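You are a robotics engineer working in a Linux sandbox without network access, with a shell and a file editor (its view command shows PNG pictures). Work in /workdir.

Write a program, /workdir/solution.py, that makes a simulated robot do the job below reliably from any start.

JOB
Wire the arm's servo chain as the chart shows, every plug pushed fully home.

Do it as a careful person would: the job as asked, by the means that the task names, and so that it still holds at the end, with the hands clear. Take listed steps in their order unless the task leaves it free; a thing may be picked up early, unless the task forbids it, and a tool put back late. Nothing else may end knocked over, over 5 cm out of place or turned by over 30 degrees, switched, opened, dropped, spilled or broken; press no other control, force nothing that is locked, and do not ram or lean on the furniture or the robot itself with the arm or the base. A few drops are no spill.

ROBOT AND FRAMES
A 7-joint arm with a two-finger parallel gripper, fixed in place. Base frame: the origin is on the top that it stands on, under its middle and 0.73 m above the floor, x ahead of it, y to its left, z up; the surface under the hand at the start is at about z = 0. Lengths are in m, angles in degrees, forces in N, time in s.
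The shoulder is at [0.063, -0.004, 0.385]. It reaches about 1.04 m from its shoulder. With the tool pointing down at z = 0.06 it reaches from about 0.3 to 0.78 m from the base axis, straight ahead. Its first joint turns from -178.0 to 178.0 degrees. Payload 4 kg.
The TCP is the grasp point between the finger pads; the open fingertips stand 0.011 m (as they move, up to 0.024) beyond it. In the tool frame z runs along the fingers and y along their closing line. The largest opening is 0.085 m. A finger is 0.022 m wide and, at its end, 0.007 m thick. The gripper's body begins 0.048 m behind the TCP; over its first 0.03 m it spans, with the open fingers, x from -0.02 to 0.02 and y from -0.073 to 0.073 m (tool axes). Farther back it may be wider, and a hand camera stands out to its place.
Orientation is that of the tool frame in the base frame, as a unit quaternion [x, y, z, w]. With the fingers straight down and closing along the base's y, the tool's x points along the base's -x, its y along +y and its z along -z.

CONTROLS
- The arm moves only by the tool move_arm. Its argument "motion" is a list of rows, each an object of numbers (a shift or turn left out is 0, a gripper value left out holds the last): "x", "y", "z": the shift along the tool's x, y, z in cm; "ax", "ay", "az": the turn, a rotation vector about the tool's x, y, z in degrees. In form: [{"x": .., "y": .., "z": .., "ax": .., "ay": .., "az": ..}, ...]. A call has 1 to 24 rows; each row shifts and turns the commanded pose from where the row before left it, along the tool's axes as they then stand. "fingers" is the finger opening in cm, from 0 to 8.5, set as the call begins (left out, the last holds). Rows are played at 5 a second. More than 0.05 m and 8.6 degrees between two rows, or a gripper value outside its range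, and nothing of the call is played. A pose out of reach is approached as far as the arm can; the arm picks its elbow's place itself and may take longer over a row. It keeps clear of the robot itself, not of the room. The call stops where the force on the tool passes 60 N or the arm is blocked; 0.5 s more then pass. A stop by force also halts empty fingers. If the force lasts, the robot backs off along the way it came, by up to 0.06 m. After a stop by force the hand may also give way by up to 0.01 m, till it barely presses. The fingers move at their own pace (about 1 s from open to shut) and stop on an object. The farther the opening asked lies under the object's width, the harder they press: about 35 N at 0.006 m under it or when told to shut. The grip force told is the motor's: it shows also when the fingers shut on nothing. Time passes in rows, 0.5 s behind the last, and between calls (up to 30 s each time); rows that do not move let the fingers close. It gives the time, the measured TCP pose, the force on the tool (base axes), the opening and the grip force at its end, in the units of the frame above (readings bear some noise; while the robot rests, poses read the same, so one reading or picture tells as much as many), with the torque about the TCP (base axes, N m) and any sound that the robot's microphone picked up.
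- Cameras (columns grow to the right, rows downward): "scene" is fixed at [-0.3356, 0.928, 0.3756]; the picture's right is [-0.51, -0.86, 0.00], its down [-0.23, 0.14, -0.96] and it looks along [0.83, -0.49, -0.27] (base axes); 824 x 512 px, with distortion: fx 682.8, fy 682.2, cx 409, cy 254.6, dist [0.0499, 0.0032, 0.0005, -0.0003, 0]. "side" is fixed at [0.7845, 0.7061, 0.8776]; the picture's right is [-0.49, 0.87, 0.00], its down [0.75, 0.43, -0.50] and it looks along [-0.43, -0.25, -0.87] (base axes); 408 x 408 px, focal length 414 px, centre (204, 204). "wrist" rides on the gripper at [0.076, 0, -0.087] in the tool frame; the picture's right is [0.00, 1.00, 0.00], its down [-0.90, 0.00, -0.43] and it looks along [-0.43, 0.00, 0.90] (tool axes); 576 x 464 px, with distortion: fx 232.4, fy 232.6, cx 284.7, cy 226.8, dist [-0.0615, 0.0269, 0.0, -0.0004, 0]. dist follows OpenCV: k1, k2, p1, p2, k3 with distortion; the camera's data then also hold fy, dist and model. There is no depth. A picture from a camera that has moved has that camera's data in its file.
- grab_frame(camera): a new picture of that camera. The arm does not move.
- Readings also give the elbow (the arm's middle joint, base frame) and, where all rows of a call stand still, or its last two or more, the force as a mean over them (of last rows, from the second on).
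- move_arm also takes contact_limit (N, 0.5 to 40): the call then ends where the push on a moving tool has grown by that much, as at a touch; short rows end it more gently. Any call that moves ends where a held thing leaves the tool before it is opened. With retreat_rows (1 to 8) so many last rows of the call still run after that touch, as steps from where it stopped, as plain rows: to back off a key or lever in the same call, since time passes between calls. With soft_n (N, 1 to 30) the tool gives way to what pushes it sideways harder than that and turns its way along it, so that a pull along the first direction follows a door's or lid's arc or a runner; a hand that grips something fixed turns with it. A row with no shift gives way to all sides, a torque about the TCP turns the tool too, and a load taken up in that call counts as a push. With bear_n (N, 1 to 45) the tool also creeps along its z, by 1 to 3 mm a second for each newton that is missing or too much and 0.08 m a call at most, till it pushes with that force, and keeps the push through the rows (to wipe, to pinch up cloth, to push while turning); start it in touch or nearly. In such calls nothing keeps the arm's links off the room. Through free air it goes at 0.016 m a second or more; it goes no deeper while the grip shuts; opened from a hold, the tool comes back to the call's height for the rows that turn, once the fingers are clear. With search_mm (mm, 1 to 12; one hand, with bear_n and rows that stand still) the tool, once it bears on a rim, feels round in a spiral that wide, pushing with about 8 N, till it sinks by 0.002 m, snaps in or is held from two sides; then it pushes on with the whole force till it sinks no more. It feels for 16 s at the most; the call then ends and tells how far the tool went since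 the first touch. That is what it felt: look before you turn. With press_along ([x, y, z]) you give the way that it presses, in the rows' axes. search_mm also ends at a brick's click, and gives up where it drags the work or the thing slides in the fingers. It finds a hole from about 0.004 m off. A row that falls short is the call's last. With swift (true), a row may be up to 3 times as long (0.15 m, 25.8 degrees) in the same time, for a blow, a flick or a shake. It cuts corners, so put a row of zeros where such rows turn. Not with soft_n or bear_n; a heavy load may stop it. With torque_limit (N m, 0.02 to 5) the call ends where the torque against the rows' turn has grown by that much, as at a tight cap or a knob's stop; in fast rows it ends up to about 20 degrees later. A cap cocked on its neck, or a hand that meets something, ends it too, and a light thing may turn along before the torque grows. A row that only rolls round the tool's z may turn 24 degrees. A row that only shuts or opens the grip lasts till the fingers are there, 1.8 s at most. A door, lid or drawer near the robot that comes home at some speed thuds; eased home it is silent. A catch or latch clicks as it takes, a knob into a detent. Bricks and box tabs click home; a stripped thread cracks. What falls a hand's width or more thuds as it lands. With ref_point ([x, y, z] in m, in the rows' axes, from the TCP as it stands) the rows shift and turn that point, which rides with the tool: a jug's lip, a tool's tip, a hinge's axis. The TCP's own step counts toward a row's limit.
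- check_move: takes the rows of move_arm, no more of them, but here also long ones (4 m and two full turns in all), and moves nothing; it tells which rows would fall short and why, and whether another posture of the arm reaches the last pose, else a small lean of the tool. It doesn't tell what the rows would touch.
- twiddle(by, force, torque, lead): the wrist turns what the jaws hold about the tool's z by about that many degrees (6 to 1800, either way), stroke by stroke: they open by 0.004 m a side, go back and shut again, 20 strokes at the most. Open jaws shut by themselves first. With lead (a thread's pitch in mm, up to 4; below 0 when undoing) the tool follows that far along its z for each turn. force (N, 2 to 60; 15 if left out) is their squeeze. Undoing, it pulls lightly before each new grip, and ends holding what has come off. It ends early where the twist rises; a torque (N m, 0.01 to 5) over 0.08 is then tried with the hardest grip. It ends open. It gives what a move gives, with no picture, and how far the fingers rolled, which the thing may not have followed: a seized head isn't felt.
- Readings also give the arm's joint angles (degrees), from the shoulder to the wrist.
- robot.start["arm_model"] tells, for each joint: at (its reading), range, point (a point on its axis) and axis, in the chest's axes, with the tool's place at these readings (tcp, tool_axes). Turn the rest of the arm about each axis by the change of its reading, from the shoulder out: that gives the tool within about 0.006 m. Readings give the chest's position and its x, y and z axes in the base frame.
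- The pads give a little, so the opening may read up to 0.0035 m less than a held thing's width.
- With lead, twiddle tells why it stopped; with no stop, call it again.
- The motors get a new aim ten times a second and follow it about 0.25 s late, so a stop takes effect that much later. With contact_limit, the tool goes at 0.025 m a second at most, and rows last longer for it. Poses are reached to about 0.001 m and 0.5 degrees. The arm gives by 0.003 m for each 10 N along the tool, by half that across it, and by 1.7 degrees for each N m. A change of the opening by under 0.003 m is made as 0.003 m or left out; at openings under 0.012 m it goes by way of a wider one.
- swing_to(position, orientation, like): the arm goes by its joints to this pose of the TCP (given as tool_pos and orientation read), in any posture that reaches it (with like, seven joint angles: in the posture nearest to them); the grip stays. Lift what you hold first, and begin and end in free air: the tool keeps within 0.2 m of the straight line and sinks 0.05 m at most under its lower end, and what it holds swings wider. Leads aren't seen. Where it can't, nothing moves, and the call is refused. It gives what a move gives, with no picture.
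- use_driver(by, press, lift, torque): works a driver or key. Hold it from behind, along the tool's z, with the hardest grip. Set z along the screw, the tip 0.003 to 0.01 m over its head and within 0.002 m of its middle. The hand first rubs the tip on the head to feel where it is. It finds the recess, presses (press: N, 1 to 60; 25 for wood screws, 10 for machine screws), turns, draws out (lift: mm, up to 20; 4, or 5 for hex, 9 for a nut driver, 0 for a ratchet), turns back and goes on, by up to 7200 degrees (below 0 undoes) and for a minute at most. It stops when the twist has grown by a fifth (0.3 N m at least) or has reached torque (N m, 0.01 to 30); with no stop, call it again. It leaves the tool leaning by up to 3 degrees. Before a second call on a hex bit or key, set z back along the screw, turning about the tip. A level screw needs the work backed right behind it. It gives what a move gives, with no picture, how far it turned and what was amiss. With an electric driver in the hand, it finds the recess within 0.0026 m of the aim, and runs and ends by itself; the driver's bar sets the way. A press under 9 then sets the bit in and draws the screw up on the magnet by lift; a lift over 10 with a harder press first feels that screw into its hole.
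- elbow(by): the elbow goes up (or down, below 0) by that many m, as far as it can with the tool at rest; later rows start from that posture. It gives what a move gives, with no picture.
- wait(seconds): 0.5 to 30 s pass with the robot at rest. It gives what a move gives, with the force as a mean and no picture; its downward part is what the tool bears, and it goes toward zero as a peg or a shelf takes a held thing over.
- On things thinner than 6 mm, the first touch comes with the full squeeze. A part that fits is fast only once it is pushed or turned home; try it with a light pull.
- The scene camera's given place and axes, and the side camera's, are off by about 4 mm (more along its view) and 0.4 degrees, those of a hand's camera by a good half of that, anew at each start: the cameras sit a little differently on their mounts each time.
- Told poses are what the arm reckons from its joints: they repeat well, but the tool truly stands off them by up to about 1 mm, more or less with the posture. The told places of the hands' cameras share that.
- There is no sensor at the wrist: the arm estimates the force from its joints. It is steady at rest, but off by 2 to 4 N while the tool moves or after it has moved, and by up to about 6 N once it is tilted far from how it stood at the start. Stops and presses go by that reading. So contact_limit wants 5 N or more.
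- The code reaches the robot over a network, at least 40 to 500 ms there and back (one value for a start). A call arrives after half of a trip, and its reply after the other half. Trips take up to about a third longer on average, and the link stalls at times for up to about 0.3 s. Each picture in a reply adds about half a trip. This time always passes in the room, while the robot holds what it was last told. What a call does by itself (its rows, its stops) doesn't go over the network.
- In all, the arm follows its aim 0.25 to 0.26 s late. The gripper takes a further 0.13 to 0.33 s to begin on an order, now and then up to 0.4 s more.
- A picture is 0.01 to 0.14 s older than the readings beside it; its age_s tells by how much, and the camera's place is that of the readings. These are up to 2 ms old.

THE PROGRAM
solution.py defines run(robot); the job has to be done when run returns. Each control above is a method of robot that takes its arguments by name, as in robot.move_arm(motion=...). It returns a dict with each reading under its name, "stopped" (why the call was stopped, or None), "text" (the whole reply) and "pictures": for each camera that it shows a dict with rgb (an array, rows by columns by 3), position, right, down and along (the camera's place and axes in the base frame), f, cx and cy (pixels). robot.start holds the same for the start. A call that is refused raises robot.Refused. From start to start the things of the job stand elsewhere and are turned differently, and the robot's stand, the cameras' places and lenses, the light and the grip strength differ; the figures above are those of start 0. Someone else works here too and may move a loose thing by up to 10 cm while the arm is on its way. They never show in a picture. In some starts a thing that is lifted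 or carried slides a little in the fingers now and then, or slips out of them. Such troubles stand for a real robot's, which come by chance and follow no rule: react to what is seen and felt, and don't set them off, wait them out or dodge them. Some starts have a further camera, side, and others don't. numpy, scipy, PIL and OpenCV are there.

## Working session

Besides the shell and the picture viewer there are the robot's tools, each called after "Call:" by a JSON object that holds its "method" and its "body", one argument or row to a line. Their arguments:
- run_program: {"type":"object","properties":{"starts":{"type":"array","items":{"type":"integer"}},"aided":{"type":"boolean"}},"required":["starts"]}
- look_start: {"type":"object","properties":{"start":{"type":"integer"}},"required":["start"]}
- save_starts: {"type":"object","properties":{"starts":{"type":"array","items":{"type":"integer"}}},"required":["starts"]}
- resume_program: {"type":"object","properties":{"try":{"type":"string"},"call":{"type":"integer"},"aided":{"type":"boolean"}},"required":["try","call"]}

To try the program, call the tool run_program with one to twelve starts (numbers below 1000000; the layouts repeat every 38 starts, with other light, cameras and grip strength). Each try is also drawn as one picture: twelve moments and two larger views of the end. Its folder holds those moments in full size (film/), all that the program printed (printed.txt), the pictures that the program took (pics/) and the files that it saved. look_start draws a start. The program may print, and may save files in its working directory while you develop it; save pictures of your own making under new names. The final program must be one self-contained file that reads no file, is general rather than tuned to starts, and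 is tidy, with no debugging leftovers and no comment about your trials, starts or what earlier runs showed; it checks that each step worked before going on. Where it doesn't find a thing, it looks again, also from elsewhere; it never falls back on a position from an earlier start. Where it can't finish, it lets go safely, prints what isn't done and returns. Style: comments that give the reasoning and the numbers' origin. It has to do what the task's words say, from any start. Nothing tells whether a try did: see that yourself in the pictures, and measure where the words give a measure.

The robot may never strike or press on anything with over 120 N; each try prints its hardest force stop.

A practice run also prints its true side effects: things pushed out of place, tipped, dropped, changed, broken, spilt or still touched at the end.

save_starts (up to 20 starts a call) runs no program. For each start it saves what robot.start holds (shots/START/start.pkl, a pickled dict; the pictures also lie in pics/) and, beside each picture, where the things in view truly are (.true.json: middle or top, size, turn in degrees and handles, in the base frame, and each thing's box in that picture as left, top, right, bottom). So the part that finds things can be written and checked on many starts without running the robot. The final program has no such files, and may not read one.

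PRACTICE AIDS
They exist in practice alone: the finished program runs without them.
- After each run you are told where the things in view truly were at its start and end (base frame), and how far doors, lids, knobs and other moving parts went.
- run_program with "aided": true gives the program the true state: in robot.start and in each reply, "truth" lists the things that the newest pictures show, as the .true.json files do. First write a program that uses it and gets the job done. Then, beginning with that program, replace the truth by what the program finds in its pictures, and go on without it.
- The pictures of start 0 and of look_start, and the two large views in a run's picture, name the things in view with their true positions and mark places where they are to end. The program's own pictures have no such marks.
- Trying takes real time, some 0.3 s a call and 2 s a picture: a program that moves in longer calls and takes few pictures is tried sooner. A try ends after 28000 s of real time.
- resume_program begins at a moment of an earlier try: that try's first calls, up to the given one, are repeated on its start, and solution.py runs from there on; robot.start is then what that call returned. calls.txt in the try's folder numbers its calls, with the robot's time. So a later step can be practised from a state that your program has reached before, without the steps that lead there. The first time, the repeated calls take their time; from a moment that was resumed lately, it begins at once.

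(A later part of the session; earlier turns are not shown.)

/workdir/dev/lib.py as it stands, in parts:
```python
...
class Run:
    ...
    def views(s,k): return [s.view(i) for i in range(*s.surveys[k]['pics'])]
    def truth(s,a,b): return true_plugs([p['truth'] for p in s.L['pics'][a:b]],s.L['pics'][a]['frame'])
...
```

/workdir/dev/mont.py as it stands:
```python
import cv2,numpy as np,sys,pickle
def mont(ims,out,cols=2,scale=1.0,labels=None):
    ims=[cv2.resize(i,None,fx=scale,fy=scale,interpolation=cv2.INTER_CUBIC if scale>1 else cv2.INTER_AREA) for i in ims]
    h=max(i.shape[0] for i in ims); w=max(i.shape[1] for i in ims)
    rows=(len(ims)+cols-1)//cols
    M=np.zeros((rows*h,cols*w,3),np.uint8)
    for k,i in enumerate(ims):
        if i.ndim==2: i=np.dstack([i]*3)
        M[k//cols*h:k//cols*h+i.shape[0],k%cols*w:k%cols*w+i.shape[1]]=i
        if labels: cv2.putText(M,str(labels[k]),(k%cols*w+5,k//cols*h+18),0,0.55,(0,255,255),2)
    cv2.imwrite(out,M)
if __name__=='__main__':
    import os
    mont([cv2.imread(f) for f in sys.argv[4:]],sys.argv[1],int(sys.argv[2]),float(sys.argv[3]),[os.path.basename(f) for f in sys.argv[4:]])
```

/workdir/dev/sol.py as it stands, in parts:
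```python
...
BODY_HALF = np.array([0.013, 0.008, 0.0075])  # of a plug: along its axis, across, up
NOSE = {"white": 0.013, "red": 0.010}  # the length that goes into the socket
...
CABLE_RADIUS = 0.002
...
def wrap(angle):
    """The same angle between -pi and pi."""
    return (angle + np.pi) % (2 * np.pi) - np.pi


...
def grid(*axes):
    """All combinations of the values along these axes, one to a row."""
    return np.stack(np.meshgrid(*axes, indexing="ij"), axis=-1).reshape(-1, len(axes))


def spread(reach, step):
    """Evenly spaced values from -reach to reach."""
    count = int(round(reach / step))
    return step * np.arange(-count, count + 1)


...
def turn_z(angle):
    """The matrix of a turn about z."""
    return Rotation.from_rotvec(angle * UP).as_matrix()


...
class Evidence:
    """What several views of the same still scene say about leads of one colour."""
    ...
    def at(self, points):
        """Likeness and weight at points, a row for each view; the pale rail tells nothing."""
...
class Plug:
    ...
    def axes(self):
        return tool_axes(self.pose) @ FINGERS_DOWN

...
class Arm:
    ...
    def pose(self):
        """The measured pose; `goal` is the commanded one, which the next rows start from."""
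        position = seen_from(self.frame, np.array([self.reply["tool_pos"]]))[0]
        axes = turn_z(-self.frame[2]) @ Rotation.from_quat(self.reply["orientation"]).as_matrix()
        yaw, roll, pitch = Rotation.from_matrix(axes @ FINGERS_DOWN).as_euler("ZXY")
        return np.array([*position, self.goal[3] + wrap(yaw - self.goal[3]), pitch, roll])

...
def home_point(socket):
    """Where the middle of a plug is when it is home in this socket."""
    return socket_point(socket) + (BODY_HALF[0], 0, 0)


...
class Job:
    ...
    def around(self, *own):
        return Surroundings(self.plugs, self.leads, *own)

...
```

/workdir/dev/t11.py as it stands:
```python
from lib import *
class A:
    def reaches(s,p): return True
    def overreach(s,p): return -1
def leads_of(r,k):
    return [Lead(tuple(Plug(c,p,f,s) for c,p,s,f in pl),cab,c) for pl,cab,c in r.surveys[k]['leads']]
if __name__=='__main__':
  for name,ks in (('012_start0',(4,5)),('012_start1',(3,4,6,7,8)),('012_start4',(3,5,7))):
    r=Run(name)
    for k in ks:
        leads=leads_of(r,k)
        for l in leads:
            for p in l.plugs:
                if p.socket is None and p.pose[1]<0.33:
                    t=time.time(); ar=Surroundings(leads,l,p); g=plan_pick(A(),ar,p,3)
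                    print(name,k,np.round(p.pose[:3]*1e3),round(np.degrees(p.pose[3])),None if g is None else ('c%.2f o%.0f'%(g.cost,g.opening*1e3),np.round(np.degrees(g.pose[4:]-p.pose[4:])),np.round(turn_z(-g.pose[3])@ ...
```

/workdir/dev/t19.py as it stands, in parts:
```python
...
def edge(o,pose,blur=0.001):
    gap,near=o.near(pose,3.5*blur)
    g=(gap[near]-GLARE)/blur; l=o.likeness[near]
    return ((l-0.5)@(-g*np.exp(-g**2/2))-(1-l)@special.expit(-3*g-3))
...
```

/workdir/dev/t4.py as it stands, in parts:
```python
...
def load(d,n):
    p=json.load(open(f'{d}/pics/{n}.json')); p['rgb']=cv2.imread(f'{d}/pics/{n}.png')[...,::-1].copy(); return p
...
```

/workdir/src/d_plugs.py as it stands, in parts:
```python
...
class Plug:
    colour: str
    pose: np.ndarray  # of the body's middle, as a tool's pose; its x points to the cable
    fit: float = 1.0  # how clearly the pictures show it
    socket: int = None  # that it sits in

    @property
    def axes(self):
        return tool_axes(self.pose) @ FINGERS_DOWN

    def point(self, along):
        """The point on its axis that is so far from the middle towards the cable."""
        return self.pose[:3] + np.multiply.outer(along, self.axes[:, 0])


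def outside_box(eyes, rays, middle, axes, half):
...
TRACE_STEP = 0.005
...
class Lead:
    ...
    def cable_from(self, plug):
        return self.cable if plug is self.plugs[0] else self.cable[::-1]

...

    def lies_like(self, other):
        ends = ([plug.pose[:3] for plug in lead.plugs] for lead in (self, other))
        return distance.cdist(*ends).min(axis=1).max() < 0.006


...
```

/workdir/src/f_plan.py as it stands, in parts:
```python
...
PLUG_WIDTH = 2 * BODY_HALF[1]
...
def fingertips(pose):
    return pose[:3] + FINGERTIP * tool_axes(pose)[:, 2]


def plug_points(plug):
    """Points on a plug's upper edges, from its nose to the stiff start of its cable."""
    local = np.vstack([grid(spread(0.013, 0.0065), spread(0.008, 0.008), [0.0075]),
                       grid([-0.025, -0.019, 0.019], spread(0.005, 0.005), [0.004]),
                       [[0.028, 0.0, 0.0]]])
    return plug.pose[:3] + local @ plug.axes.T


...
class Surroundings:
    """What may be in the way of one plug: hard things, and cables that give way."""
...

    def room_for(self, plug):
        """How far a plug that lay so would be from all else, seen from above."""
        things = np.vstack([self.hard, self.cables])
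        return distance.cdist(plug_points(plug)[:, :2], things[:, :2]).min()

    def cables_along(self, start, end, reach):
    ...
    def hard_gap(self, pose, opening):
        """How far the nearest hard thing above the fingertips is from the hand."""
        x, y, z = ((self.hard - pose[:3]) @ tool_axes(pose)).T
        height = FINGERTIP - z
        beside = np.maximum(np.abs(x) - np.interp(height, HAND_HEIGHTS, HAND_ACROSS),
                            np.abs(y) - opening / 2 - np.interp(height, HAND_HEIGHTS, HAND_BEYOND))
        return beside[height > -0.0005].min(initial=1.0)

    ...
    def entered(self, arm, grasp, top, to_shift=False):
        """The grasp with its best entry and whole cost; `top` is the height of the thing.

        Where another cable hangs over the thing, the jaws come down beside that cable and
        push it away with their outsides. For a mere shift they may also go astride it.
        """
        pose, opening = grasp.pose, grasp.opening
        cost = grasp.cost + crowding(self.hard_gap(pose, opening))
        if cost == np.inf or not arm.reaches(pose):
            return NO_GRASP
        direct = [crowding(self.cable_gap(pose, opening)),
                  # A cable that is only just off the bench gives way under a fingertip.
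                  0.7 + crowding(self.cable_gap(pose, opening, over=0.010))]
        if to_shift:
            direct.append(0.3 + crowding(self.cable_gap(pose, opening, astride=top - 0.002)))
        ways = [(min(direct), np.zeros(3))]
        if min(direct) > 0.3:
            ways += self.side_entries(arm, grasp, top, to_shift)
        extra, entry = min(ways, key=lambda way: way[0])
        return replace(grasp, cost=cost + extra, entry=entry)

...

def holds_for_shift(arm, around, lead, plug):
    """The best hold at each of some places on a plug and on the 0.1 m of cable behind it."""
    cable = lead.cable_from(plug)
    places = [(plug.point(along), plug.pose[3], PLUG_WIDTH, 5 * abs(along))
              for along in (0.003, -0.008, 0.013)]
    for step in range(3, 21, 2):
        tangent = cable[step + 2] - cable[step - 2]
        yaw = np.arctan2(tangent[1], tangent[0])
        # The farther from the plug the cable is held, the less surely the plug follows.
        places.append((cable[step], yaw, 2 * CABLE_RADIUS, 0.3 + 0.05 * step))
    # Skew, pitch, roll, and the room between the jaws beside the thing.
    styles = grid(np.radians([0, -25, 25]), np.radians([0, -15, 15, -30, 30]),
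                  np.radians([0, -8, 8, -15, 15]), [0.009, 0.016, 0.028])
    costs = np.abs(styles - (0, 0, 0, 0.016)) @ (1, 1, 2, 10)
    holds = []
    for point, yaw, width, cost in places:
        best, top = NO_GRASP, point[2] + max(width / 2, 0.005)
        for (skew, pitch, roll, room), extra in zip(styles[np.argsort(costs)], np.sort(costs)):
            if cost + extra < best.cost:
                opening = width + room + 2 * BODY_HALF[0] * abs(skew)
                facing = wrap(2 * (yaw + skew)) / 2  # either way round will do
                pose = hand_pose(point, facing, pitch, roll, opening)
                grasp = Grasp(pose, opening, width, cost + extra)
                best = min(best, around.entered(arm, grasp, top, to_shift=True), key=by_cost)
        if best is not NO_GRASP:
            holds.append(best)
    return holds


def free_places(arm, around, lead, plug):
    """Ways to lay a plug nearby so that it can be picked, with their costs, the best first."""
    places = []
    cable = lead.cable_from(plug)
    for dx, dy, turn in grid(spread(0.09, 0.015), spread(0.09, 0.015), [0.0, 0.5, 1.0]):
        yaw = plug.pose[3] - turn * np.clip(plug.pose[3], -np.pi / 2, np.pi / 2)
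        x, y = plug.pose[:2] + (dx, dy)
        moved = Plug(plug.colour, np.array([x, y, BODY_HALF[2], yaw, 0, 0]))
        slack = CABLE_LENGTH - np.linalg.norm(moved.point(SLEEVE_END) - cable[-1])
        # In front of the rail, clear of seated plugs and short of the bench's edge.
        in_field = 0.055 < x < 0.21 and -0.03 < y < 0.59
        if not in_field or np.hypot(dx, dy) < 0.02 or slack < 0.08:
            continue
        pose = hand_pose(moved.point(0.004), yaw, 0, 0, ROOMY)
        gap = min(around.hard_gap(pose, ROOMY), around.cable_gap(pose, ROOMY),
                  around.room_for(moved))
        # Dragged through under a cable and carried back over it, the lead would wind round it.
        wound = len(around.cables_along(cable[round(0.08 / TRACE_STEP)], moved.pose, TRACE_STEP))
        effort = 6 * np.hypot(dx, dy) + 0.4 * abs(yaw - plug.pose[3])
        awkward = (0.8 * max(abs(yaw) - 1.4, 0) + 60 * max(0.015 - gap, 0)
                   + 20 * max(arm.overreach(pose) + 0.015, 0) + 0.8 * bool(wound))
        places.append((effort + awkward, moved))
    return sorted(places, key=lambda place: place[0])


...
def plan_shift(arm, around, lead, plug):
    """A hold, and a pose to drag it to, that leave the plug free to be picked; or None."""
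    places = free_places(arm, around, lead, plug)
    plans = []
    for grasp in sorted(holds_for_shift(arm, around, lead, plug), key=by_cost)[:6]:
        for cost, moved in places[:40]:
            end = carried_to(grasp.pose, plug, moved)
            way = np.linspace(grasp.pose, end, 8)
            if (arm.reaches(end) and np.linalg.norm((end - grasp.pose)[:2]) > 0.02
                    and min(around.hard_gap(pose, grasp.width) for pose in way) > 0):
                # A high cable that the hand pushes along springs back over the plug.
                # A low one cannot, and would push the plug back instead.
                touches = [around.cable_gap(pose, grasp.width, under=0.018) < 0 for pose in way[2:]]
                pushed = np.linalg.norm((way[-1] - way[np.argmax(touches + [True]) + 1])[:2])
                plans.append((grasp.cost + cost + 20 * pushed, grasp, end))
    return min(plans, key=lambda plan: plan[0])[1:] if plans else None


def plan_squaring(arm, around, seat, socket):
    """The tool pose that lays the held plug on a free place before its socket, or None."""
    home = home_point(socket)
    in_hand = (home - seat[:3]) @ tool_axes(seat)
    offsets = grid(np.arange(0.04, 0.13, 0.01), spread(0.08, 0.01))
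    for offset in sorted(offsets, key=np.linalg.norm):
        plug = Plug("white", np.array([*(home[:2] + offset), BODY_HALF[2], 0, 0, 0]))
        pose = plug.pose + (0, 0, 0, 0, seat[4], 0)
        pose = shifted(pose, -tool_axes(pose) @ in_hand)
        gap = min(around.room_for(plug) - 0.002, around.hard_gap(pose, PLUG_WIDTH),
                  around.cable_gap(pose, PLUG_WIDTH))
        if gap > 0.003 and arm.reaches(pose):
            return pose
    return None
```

```bash
cd /workdir/dev; cat > t35.py <<'EOF'
from lib import *
import sys
def carve(ev,plug):
    gaps=np.arange(-0.004,NOSE[plug.colour],0.00025)
    corners=grid([BODY_HALF[0]],[-0.0055,0.0055],[-0.005,0.005])@plug.axes.T
    pts=plug.pose[:3]+corners[None]+gaps[:,None,None]*(1,0,0)
    lk,w=ev.at(pts)   # view, gap, corner
    solid=(1-(1-lk)*w).min(axis=(0,2))
    return gaps,solid
def carved_gap(ev,plug):
    gaps,solid=carve(ev,plug)
    return gaps[np.argmax(np.append(solid[:-1]<0.5,True))],solid[:4].mean()
if __name__=='__main__':
  out=[]
  for name in sys.argv[1:]:
    try: r=Run(name)
    except Exception as e: print(name,e); continue
    for k,s in enumerate(r.surveys):
        if not s.get('seated') or (k%3 and k<len(r.surveys)-1): continue
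        a,b=s['pics']
        try: vs=r.views(k)[:5]
        except Exception: continue
        tr=r.truth(a,a+5)
        for col in ('white','red'):
            ss={q:p for q,(c,p) in s['seated'].items() if c==col}
            if not ss: continue
            ev=Evidence(vs,col)
            for q,p in ss.items():
                plug=Plug(col,np.array([*home_point(q),0,0,p[5]]))
                g,so=carved_gap(ev,plug)
                t=[c for cc,c,*_ in tr if np.linalg.norm(c-home_point(q))<0.013]
                out.append((name,k,q,col,g,so,t[0][0]-0.013 if t else np.nan))
  pickle.dump(out,open('gaps_%s.pkl'%sys.argv[1],'wb'))
EOF
(python t35.py $(ls ../runs | grep -E '^(015|017|021|022|023)_') &  python t35.py $(ls ../runs | grep -E '^(026|027|029)_') ; wait) 2>&1 | tail -5
python - <<'EOF'
import pickle,glob,numpy as np
o=sum((pickle.load(open(f,'rb')) for f in glob.glob('/workdir/dev/gaps_*.pkl')),[])
for col in('white','red'):
    g=np.array([x[4] for x in o if x[3]==col])*1e3; t=np.array([x[6] for x in o if x[3]==col])*1e3
    print(col,len(g),np.round(np.percentile(g,[0,1,5,25,50,75,95,99,100]),2),'truth',np.round(np.nanpercentile(t,[0,1,5,50,95,99,100]),2))
print([(x[0],x[1],x[2],round(x[4]*1e3,1),round(float(x[5]),2),round(x[6]*1e3,1)) for x in o if x[4]>0.0018 or x[4]<-0.0025 or x[6]>0.0018][:70])
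EOF
```

```text
white 1683 [-4.   -4.   -1.72  0.    0.5   1.    1.5   2.    3.5 ] truth [-2.36 -1.93 -1.3  -0.2   1.07  1.68  2.17]
red 443 [-2.   -1.5  -0.75 -0.25  0.    0.25  0.75  1.15  2.25] truth [-1.67 -1.54 -1.02  0.04  1.26  1.87  2.18]
[('015_start2', 6, 6, np.float64(-4.0), 0.45, np.float64(-0.6)), ('015_start2', 12, 7, np.float64(2.3), 1.0, np.float64(1.3)), ('015_start2', 15, 7, np.float64(2.0), 1.0, np.float64(1.3)), ('015_start2', 18, 7, np.float64(2.0), 1.0, np.float64(1.3)), ('015_start2', 21, 6, np.float64(-3.2), 0.51, np.float64(0.4)), ('015_start2', 24, 7, np.float64(2.3), 1.0, np.float64(1.3)), ('015_start2', 27, 7, np.float64(2.0), 1.0, np.float64(1.3)), ('015_start2', 30, 6, np.float64(-4.0), 0.49, np.float64(0.4)), ('015_start2', 30, 7, np.float64(2.3), 1.0, np.float64(1.3)), ('015_start2', 33, 7, np.float64(2.0), 1.0, np.float64(1.3)), ('015_start2', 36, 7, np.float64(2.0), 1.0, np.float64(1.3)), ('015_start2', 39, 7, np.float64(2.0), 1.0, np.float64(1.3)), ('015_start2', 40, 6, np.float64(-4.0), 0.42, np.float64(0.4)), ('015_start3', 11, 3, np.float64(-4.0), 0.45, np.float64(-0.7)), ('017_start13', 23, 3, np.float64(-4.0), 0.35, np.float64(-1.0)), ('017_start13', 23, 6, np.float64(-4.0), 0.49, np.float64(-0.9)), ('021_start10', 19, 3, np.float64(-4.0), 0.36, np.float64(0.6)), ('022_start14', 9, 3, np.float64(-4.0), 0.5, np.float64(-0.7)), ('022_start14', 10, 3, np.float64(-4.0), 0.49, np.float64(-0.7)), ('022_start2', 6, 6, np.float64(-4.0), 0.4, np.float64(0.5)), ('022_start22', 6, 3, np.float64(-4.0), 0.43, np.float64(1.7)), ('022_start35', 3, 3, np.float64(-2.7), 0.57, np.float64(0.1)), ('022_start8', 9, 3, np.float64(-4.0), 0.53, np.float64(-0.4)), ('023_start25', 9, 3, np.float64(-3.5), 0.49, np.float64(0.6)), ('023_start25', 10, 3, np.float64(-4.0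), 0.2, np.float64(0.6)), ('023_start27', 10, 3, np.float64(-4.0), 0.5, np.float64(-1.3)), ('023_start29', 6, 2, np.float64(2.0), 1.0, np.float64(1.3)), ('023_start29', 9, 0, np.float64(0.8), 1.0, np.float64(1.9)), ('023_start29', 12, 3, np.float64(-0.5), 0.59, np.float64(2.2)), ('023_start29', 12, 6, np.float64(0.5), 0.71, np.float64(2.0)), ('023_start29', 12, 0, np.float64(1.0), 1.0, np.float64(1.9)), ('023_start29', 15, 3, np.float64(-1.5), 0.59, np.float64(2.2)), ('023_start29', 15, 6, np.float64(0.3), 0.73, np.float64(2.0)), ('023_start29', 15, 0, np.float64(0.5), 1.0, np.float64(1.9)), ('023_start29', 16, 3, np.float64(0.8), 0.82, np.float64(2.2)), ('023_start29', 16, 6, np.float64(1.0), 0.83, np.float64(2.0)), ('023_start29', 16, 2, np.float64(2.3), 1.0, np.float64(1.3)), ('023_start29', 16, 0, np.float64(0.8), 1.0, np.float64(1.9)), ('023_start30', 9, 3, np.float64(-4.0), 0.51, np.float64(-1.3)), ('023_start31', 6, 3, np.float64(-4.0), 0.32, np.float64(-0.3)), ('023_start31', 9, 3, np.float64(-4.0), 0.33, np.float64(-0.3)), ('023_start31', 12, 3, np.float64(-3.5), 0.5, np.float64(-0.3)), ('023_start31', 15, 3, np.float64(-4.0), 0.27, np.float64(-0.3)), ('023_start31', 18, 3, np.float64(-4.0), 0.19, np.float64(-0.3)), ('023_start7', 11, 3, np.float64(-4.0), 0.5, np.float64(-0.0)), ('026_start12', 3, 3, np.float64(-4.0), 0.2, np.float64(0.1)), ('026_start21', 9, 6, np.float64(-3.0), 0.54, np.float64(-0.9)), ('026_start28', 3, 3, np.float64(-4.0), 0.47, np.float64(0.0)), ('026_start28', 9, 2, np.float64(2.0), 1.0, np.float64(0.8)), ('026_start28', 12, 2, np.float64(2.0), 1.0, np.float64(0.8)), ('026_start28', 12, 1, np.float64(2.3), 0.85, np.float64(2.2)), ('026_start28', 15, 1, np.float64(2.0), 1.0, np.float64(1.5)), ('026_start29', 9, 3, np.float64(-4.0), 0.34, np.float64(0.6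)), ('026_start29', 9, 2, np.float64(3.0), 1.0, np.float64(1.6)), ('026_start29', 12, 2, np.float64(3.3), 1.0, np.float64(1.6)), ('026_start29', 15, 3, np.float64(-2.7), 0.56, np.float64(0.6)), ('026_start29', 15, 2, np.float64(3.5), 1.0, np.float64(1.6)), ('026_start29', 18, 2, np.float64(2.3), 1.0, np.float64(1.6)), ('026_start31', 12, 3, np.float64(-4.0), 0.33, np.float64(-0.5)), ('026_start31', 15, 3, np.float64(-4.0), 0.49, np.float64(-0.5)), ('026_start31', 18, 3, np.float64(-4.0), 0.42, np.float64(0.5)), ('026_start32', 15, 3, np.float64(-4.0), 0.55, np.float64(0.7)), ('026_start9', 3, 3, np.float64(-4.0), 0.25, np.float64(0.1)), ('026_start9', 6, 3, np.float64(-4.0), 0.44, np.float64(0.1)), ('026_start9', 9, 3, np.float64(-4.0), 0.38, np.float64(0.1)), ('026_start9', 11, 3, np.float64(-4.0), 0.27, np.float64(0.1)), ('027_start46', 9, 3, np.float64(-4.0), 0.5, nan), ('027_start66', 3, 3, np.float64(-4.0), 0.48, nan), ('027_start66', 6, 3, np.float64(-4.0), 0.48, nan), ('027_start66', 9, 3, np.float64(-4.0), 0.48, nan)]
```

```bash
cd /workdir/dev; python top.py 029_start115 0 1 2 3 4 5 6 7 8 9 10 11; grep -v -e '   mv' ../runs/029_start115/trace.txt | cut -c1-110 | grep -v -e close -e pre# | head -48
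```

```text
  28.1 survey 0 pics 6 11 cpu 12 q3=-15 costs [8, 8, 8, 11, 11] [] gaps 
  28.1 next 8<-(138 483 8|4)
  53.9  take p0 r0 o32 c-0.0 w16.0
  67.4  home
  84.4 survey 1 pics 14 19 cpu 12 q3=-11 costs [8, 7, 7, 8, 13] [[8]] gaps 8:0.5/0.92
  84.4 next 9<-(112 543 8|-52)
 108.8  take p0 r0 o32 c-0.0 w16.0
 121.2  home
 137.8 survey 2 pics 22 27 cpu 11 q3=-11 costs [8, 8, 8, 9, 11] [[8, 9]] gaps 8:0.5/0.92 9:1.5/0.90
 137.8 next 1<-(97 60 8|-26)
 161.6  take p0 r0 o32 c0.0 w16.0
 173.0  home
 189.6 survey 3 pics 30 35 cpu 13 q3=-9 costs [8, 8, 8, 13, 11] [[8, 9], [1]] gaps 8:0.5/0.91 9:0.0/0.90 1:2.0
 189.6 next 0<-(53 14 8|19)
 217.3  take p0 r0 o32 c-0.0 w16.0
 227.0  home
 245.2 survey 4 pics 38 43 cpu 13 q3=-11 costs [8, 8, 8, 8, 10] [[8, 9], [0, 1]] gaps 8:2.0/0.92 9:0.5/0.91 1:
 245.2 next 6<-(127 266 8|-20)
 272.2  take p0 r0 o32 c0.0 w16.0
 285.4  home
 302.3 survey 5 pics 46 51 cpu 13 q3=-15 costs [7, 8, 7, 8, 11] [[6], [8, 9], [0, 1]] gaps 8:1.5/0.91 9:0.5/0.
 302.3 next 3<-(81 169 8|47)
 327.7  take p0 r0 o32 c0.0 w16.0
 340.6  home
 406.7 survey 6 pics 54 69 cpu 44 q3=-20 costs [7, 8, 8, 7, 11] [[6], [3], [8, 9], [0, 1]] gaps 8:0.5/0.92 9:0
 406.7  re2
 434.9  take p0 r0 o26 c0.0 w16.0
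 441.3  stuck1
 448.3  AGAIN3 g2.0
 507.8 survey 7 pics 69 84 cpu 41 q3=-20 costs [8, 8, 8, 7, 11] [[6], [3], [8, 9], [0, 1]] gaps 8:2.0/0.92 9:0
 507.8  re2
 535.2  take p0 r0 o26 c0.2 w16.0
 537.0  !pop
 547.6  PULLED3
 557.3 survey 8 pics 84 89 cpu 13 q3=-14 costs [7, 9, 8, 9, 13] [[6], [8, 9], [0, 1]] gaps 8:0.0/0.92 9:0.0/0.
 557.3 next 3<-(44 221 8|25)
 582.3  take p0 r0 o26 c0.2 w16.0
 592.3  home
 609.6 survey 9 pics 92 97 cpu 11 q3=-2 costs [8, 9, 7, 9, 11] [[3, 6], [8, 9], [0, 1]] gaps 8:2.0/0.91 9:0.5/
 609.6 next 4<-(133 353 8|32)
 633.5  take p0 r0 o32 c-0.0 w16.0
 650.1  home
 669.2 survey 10 pics 100 105 cpu 11 q3=-5 costs [6, 8, 9, 7, 10] [[4], [3, 6], [8, 9], [0, 1]] gaps 8:0.0/0.9
 669.2 next 7<-(88 390 8|-48)
 693.1  take p0 r0 o32 c-0.0 w16.0
 705.4  home
 721.6 survey 11 pics 108 113 cpu 11 q3=-8 costs [7, 7, 8, 7, 10] [[4, 7], [3, 6], [8, 9], [0, 1]] gaps 8:1.5/
 721.6 next 2<-(118 155 8|68)
```

View /workdir/m.png

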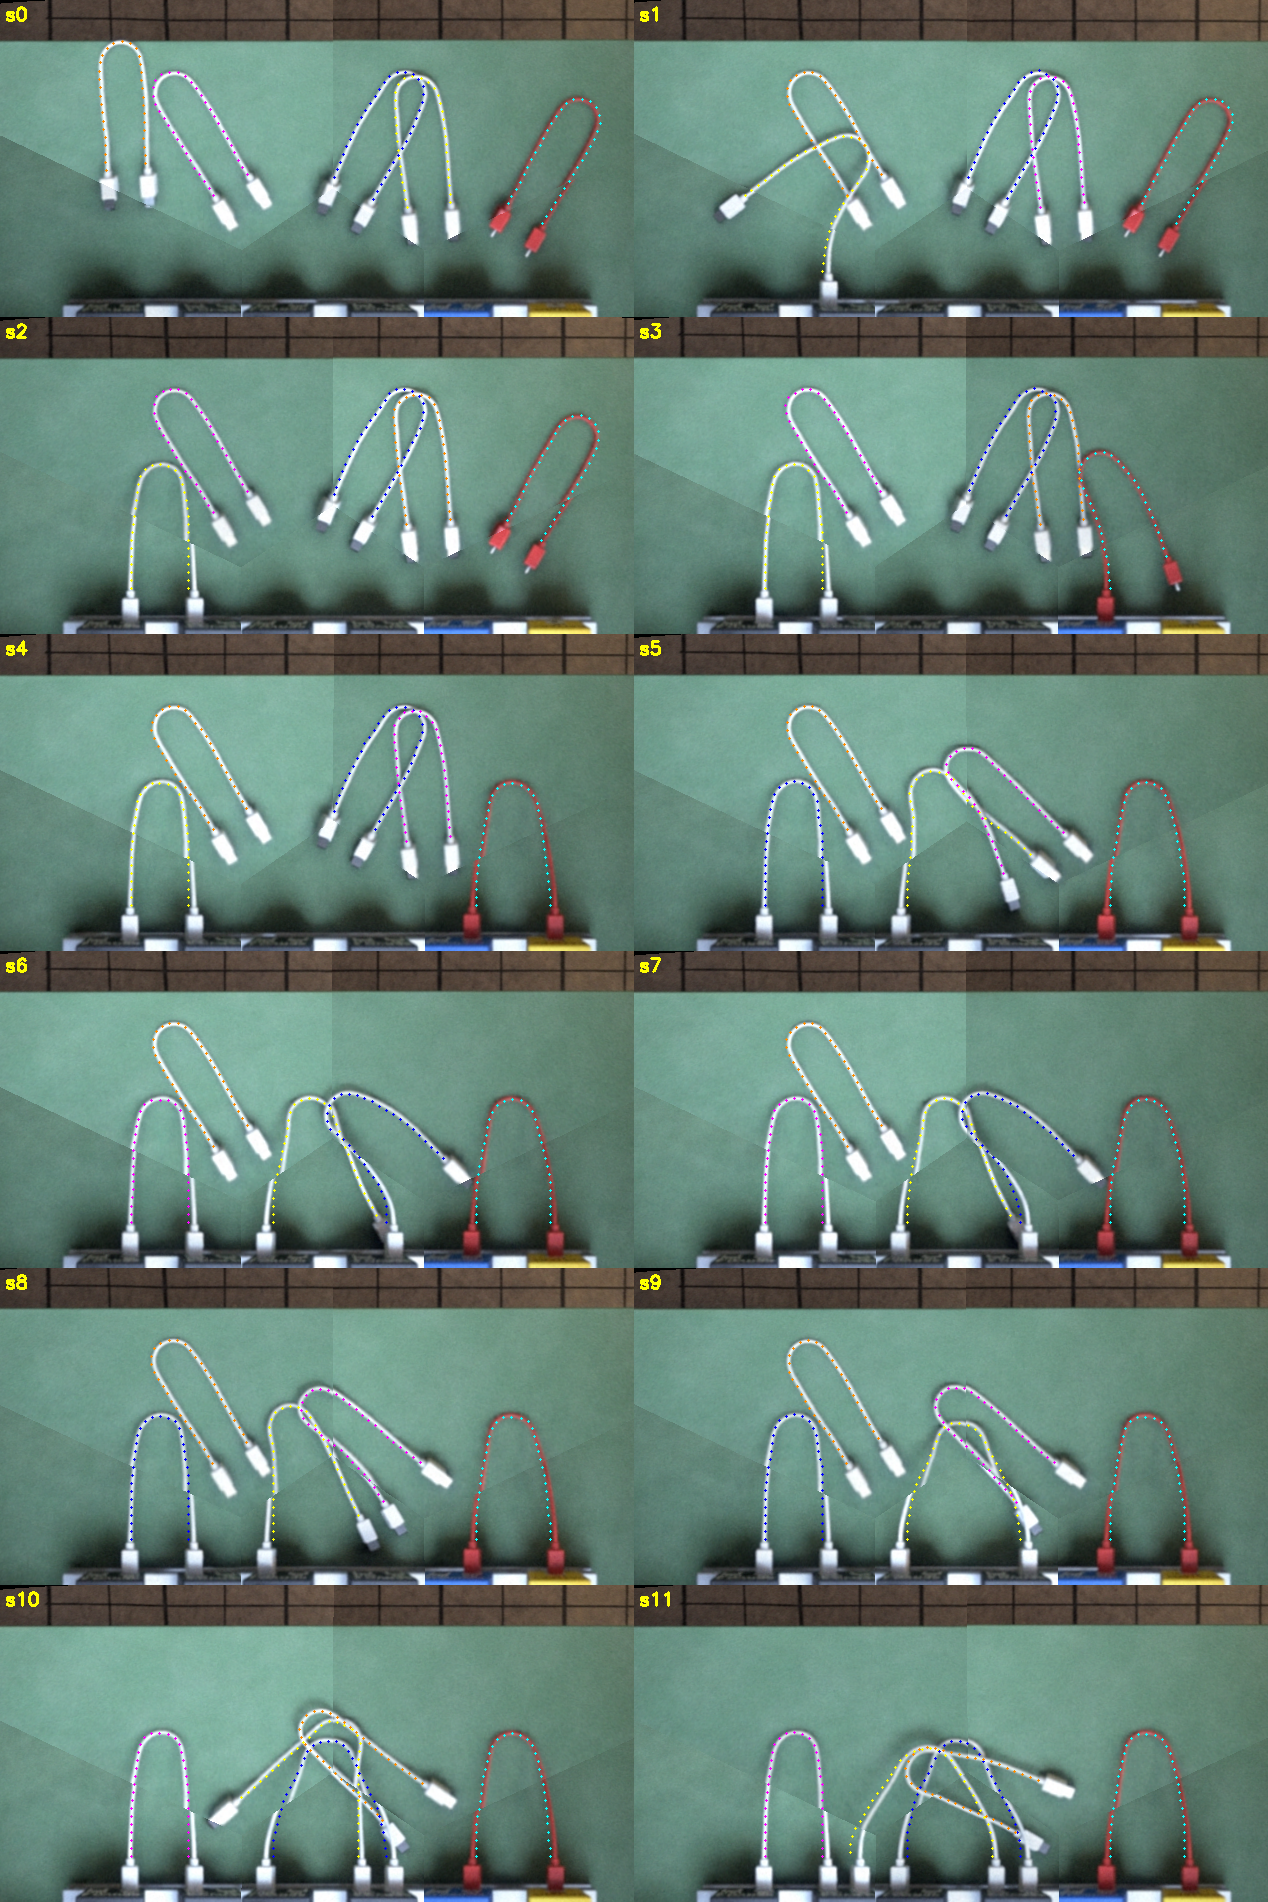

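```bash
cd /workdir/dev; cat > t36.py <<'EOF'
from t11 import *
import re,os,collections
by=collections.defaultdict(list)
for name in sorted(os.listdir('../runs')):
    m=re.match(r'(\d+)_start(\d+)',name)
    if not m or int(m.group(1))<21 or m.group(1) in('025','028'): continue
    try: r=Run(name)
    except Exception: continue
    if not r.surveys or r.surveys[0].get('seated'): continue
    L=sorted(leads_of(r,0),key=lambda l:sum(p.pose[1] for p in l.plugs))
    cr=[]
    for i,j in itertools.combinations(range(len(L)),2):
        d=distance.cdist(L[i].cable[:,:2],L[j].cable[:,:2])
        if d.min()<0.004:
            a,b=np.nonzero(d<0.004); dz=(L[i].cable[a,2]-L[j].cable[b,2]).mean()*1e3
            cr.append('%d%d(%+.1f)'%(i,j,dz))
    ok='The chain is wired' in open(r.d+'/printed.txt').read()
    by[int(m.group(2))%38].append((name[:3],''.join(l.plugs[0].colour[0] for l in L),cr,len(r.surveys),ok))
for k in sorted(by): print(k,by[k][-1][1],' | '.join('%s %s n%d%s'%(a,','.join(c),n,'' if ok else ' FAIL') for a,_,c,n,ok in by[k]))
EOF
python t36.py
```

```text
0 rwwww 029 34(+5.2) n13
1 rwwww 029 12(-0.8) n27 FAIL
2 rwwww 022 23(+0.0) n12 | 029 23(+0.6) n12
3 rwwww 029  n15
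4 rwwww 029  n12
5 rwwww 029 01(-0.2),34(-2.6) n23 FAIL
6 rwwww 026  n12 | 029  n15
7 rwwww 023  n12 | 029  n24 FAIL
8 rwwww 022 34(-2.8) n11 | 026 34(-2.3) n13 | 027 34(-2.7) n12
9 rwwww 026  n12 | 029  n12
10 rwwww 021  n20 | 029  n13
11 rwwww 029  n12
12 rwwww 022 01(+4.2) n11 | 026 01(+5.2) n12
14 rwwww 022 01(-6.4) n11
15 rwwww 022 01(-5.3),34(-2.6) n14 | 026 01(-5.3),34(+0.6) n19 | 027 01(-4.4),34(+1.9) n13
16 rwwww 022 01(-3.3) n14 | 026 01(-5.4) n12 | 027 01(-1.5) n12
17 rwwww 022 34(+5.2) n12
18 rwwww 023  n11
19 rwwww 023 34(+1.8) n11
20 rwwww 022 23(+1.5) n11
21 rwwww 022 01(-0.7) n11 | 026 01(-0.8) n12
22 rwwww 022 34(+3.1) n11
24 rwwww 022 01(+0.4) n11
25 rwwww 023  n11
26 rwwww 023  n11
27 rwwww 023  n11
28 rwwww 026  n18 | 027  n12
29 rwwww 023 01(+4.7),23(+0.5) n17 | 026 01(+2.9) n19 FAIL | 027 01(+3.4) n12
30 rwwww 023 01(-7.6) n11
31 rwwww 023 12(-3.7) n19 FAIL | 026 12(-4.2) n19 | 027 12(-4.2) n12
32 rwwww 023  n16 FAIL | 026  n16 | 027  n13
34 rwwww 023 34(-0.7) n14 | 026 34(-3.7) n19 | 027 34(-2.5) n13
35 rwwww 022 34(-6.8) n13
36 rwwww 023 23(-1.8) n12
37 rwwww 029  n18
```

```bash
cd /workdir; python - <<'EOF'
import re
p='src/f_plan.py'; s=open(p).read()

s=s.replace('''    def room_for(self, plug):
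        """How far a plug that lay so would be from all else, seen from above."""
        things = np.vstack([self.hard, self.cables])
        return distance.cdist(plug_points(plug)[:, :2], things[:, :2]).min()
''','''    def room_for(self, points):
        """How far a thing with these points would be from all else, seen from above."""
        things = np.vstack([self.hard, self.cables])
        return distance.cdist(points[:, :2], things[:, :2]).min()
''')
s=s.replace("around.room_for(moved))","around.room_for(plug_points(moved)))")
s=s.replace('''        gap = min(around.room_for(plug) - 0.002, around.hard_gap(pose, PLUG_WIDTH),
''','''        gap = min(around.room_for(plug_points(plug)) - 0.002, around.hard_gap(pose, PLUG_WIDTH),
''')
s=s.replace('''        push it away with their outsides. For a mere shift they may also go astride it.
''','''        push it away with their outsides. For a mere shift they may also go astride it,
        if what they close on is wide enough to leave that cable free.
''')
s=s.replace("        if to_shift:\n            direct.append","        if to_shift and grasp.width == PLUG_WIDTH:\n            direct.append")

a=s.index("def holds_for_shift"); b=s.index("    # Skew, pitch, roll, and the room")
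s=s[:a]+'''def cable_place(cable, step, cost):
    """A place to hold a cable by: the point, the cable's yaw and width there, and a cost."""
    tangent = cable[step + 2] - cable[step - 2]
    return cable[step], np.arctan2(tangent[1], tangent[0]), 2 * CABLE_RADIUS, cost


def holds_for_drag(arm, around, places):
    """The best hold at each of these places on a lead that has one, the cheapest first."""
'''+s[b:]
s=s.replace('''            holds.append(best)
    return holds
''','''            holds.append(best)
    return sorted(holds, key=by_cost)
''')
s=s.replace('''    places = free_places(arm, around, lead, plug)
    plans = []
    for grasp in sorted(holds_for_shift(arm, around, lead, plug), key=by_cost)[:6]:
''','''    on_plug = [(plug.point(along), plug.pose[3], PLUG_WIDTH, 5 * abs(along))
               for along in (0.003, -0.008, 0.013)]
    # The farther from the plug the cable is held, the less surely the plug follows.
    on_cable = [cable_place(lead.cable_from(plug), step, 0.3 + 0.05 * step)
                for step in range(3, 29, 2)]
    places = free_places(arm, around, lead, plug)
    plans = []
    for grasp in holds_for_drag(arm, around, on_plug + on_cable)[:6]:
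''')
s=s.replace('''def plan_squaring(''','''def plan_swing(arm, around, lead):
    """The cost, hold and end pose that swing a loose lead's loop clear of all else; or None.

    The loop turns about the middle between the plugs, which stay about where they are.
    """
    def swung(points, angle):
        return lead.middle + (points - lead.middle) @ turn_z(angle).T

    loop, top = lead.cable[10:-10], len(lead.cable) // 2  # from 50 mm behind the plugs
    x, y, _ = lead.cable[top] - lead.middle
    swings = []
    for angle in np.radians(spread(50, 5)):
        room = around.room_for(swung(loop, angle))
        if room > 0.008:
            # The loop springs back a little, and its plugs are best taken from straight ahead.
            slant = abs(wrap(np.arctan2(y, x) + angle))
            swings.append((abs(angle) + 40 * max(0.025 - room, 0) + slant ** 2, angle))
    if not swings:
        return None
    cost, angle = min(swings)
    # Near the top of the loop, but not where that hangs over the bench's edge.
    places = [cable_place(lead.cable, top + step, 0.02 * abs(step))
              for step in range(-14, 15, 2) if lead.cable[top + step, 2] > 0]
    for grasp in holds_for_drag(arm, around, places):
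        end = np.array([*swung(grasp.pose[:3], angle), *(grasp.pose[3:] + (angle, 0, 0))])
        if arm.reaches(end):
            return cost + grasp.cost, grasp, end
    return None


def plan_squaring(''')
open(p,'w').write(s)

p='src/d_plugs.py'; s=open(p).read()
s=s.replace('''    def lies_like(self, other):''','''    @property
    def middle(self):
        """The point half way between its plugs."""
        return (self.plugs[0].pose[:3] + self.plugs[1].pose[:3]) / 2

    def crosses(self, other):
        return distance.cdist(self.cable[:, :2], other.cable[:, :2]).min() < TRACE_STEP

    def lies_like(self, other):''')
open(p,'w').write(s)
EOF
cd dev; cat > t37.py <<'EOF'
from t11 import *
from top import top
import re,os
names=sys.argv[1:]; ims=[]
for name in names:
    r=Run(name); L=sorted(leads_of(r,0),key=lambda l:l.middle[1]); P=[p for l in L for p in l.plugs]
    px=0.0012; im=top(r,0,px=px,lines=False); txt=[]
    xy=lambda q:(int((0.66-q[1])/px),int((0.36-q[0])/px))
    for i,l in enumerate(L):
        others=[o for o in L if o is not l]
        if any(l.crosses(o) for o in others):
            t=time.time(); pl=plan_swing(A(),Surroundings(P,others,*l.plugs),l)
            near=distance.cdist(l.cable[:,:2],np.vstack([o.cable for o in others if l.crosses(o)])[:,:2]).min(axis=1)<0.015
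            h='h%.1f'%(np.clip(l.cable[near,2],0.0,1).mean()*1e3)
            if pl is None: txt.append('%d:%s none'%(i,h)); continue
            c,g,e=pl; an=e[3]-g.pose[3]
            txt.append('%d:%s c%.2f(g%.2f) a%.0f'%(i,h,c,g.cost,np.degrees(an)))
            col=[(0,255,255),(255,0,0),(255,0,255),(0,140,255),(255,255,0)][i]
            for q in l.middle+(l.cable-l.middle)@turn_z(an).T: cv2.circle(im,xy(q),1,col,-1)
            cv2.arrowedLine(im,xy(fingertips(g.pose)),xy(fingertips(e)),col,2)
    print(name,int(name.split('start')[1])%38,' | '.join(txt)); cv2.putText(im,name[4:],(50,20),0,0.6,(0,255,255),2); ims.append(im)
if len(ims)%2: ims.append(ims[0]*0)
cv2.imwrite('/workdir/m.png',np.vstack([np.hstack(ims[i:i+2]) for i in range(0,len(ims),2)]))
EOF
python t37.py 022_start8 026_start8 027_start46 022_start15 026_start15 027_start53 023_start31 026_start31 027_start69 023_start34 026_start34 027_start72 022_start16 026_start16 027_start54 023_start29 026_start29 022_start14 022_start17 023_start19 022_start22 022_start24 023_start30 022_start21 022_start35;  python t37.py 029_start114 029_start115 029_start116 029_start119 027_start46 026_start12 027_start53 022_start20 027_start67 027_start69 027_start72 023_start36
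```

```text
022_start8 8 3:h3.3 c0.63(g0.19) a-25 | 4:h5.3 c1.14(g0.00) a35
026_start8 8 3:h3.7 c0.60(g0.15) a-25 | 4:h5.2 c1.12(g0.00) a35
027_start46 8 3:h3.8 c0.62(g0.19) a-20 | 4:h5.2 c1.11(g0.00) a35
022_start15 15 0:h2.6 c1.01(g0.28) a-35 | 1:h7.4 none | 3:h3.5 c0.48(g0.00) a-20 | 4:h6.5 c0.58(g0.04) a25
026_start15 15 0:h2.5 c1.02(g0.33) a-35 | 1:h6.6 none | 3:h4.0 c0.46(g0.00) a-15 | 4:h2.2 c0.48(g0.04) a20
027_start53 15 0:h3.2 c1.08(g0.28) a-35 | 1:h7.3 none | 3:h7.2 c0.45(g0.00) a-15 | 4:h4.9 c0.48(g0.04) a20
023_start31 31 1:h3.1 none | 2:h6.4 c0.30(g0.04) a15
026_start31 31 1:h2.4 none | 2:h6.4 c0.30(g0.04) a15
027_start69 31 1:h2.3 none | 2:h6.4 c0.30(g0.04) a15
023_start34 34 3:h4.1 c0.27(g0.00) a-15 | 4:h4.5 c0.50(g0.00) a20
026_start34 34 3:h3.9 c0.39(g0.12) a-15 | 4:h7.3 c0.52(g0.00) a20
027_start72 34 3:h4.5 c0.35(g0.08) a-15 | 4:h7.5 c0.49(g0.00) a20
022_start16 16 0:h2.6 c0.35(g0.08) a-15 | 1:h5.6 c0.70(g0.00) a10
026_start16 16 0:h2.9 c0.35(g0.08) a-15 | 1:h7.8 c0.70(g0.00) a10
027_start54 16 0:h5.3 c0.35(g0.08) a-15 | 1:h7.3 c0.69(g0.00) a10
023_start29 29 0:h6.9 c0.80(g0.00) a5 | 1:h3.6 c0.99(g0.00) a40 | 2:h2.6 c0.34(g0.08) a-10 | 3:h3.1 c0.33(g0.00) a15
026_start29 29 0:h5.9 c1.87(g0.00) a-45 | 1:h3.2 c0.98(g0.00) a40
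022_start14 14 0:h3.9 none | 1:h10.6 c0.97(g0.00) a50
022_start17 17 3:h7.5 c0.91(g0.00) a-20 | 4:h2.3 c0.47(g0.12) a15
023_start19 19 3:h5.1 c0.39(g0.00) a-15 | 4:h2.3 c0.35(g0.04) a10
022_start22 22 3:h10.2 c0.66(g0.00) a-25 | 4:h5.8 c1.18(g0.00) a30
022_start24 24 0:h5.7 c0.32(g0.04) a-15 | 1:h5.4 c0.32(g0.00) a15
023_start30 30 0:h3.9 c0.44(g0.00) a-25 | 1:h9.0 c0.74(g0.04) a10
022_start21 21 0:h5.3 c0.51(g0.16) a-20 | 1:h4.2 c0.37(g0.00) a20
022_start35 35 3:h7.6 c0.38(g0.12) a-15 | 4:h15.9 c0.30(g0.00) a15
029_start114 0 3:h7.5 c0.32(g0.00) a-15 | 4:h2.3 c1.51(g0.00) a30
029_start115 1 1:h4.5 c0.80(g0.27) a-25 | 2:h5.6 c0.72(g0.28) a25
029_start116 2 2:h2.7 c0.37(g0.00) a-20 | 3:h2.3 c0.38(g0.12) a15
029_start119 5 0:h5.0 c0.84(g0.20) a-35 | 1:h5.4 c0.90(g0.12) a35 | 3:h2.3 c0.33(g0.08) a-10 | 4:h5.3 c0.39(g0.00) a20
027_start46 8 3:h3.8 c0.62(g0.19) a-20 | 4:h5.2 c1.11(g0.00) a35
026_start12 12 0:h5.9 c1.94(g0.00) a-35 | 1:h2.3 c1.16(g0.26) a45
027_start53 15 0:h3.2 c1.08(g0.28) a-35 | 1:h7.3 none | 3:h7.2 c0.45(g0.00) a-15 | 4:h4.9 c0.48(g0.04) a20
022_start20 20 2:h5.4 c0.45(g0.04) a-10 | 3:h3.7 c0.34(g0.00) a15
027_start67 29 0:h5.7 c1.88(g0.00) a-45 | 1:h2.6 c0.97(g0.04) a40
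027_start69 31 1:h2.3 none | 2:h6.4 c0.30(g0.04) a15
027_start72 34 3:h4.5 c0.35(g0.08) a-15 | 4:h7.5 c0.49(g0.00) a20
023_start36 36 2:h3.7 c0.74(g0.08) a-30 | 3:h5.1 c0.76(g0.00) a40
```

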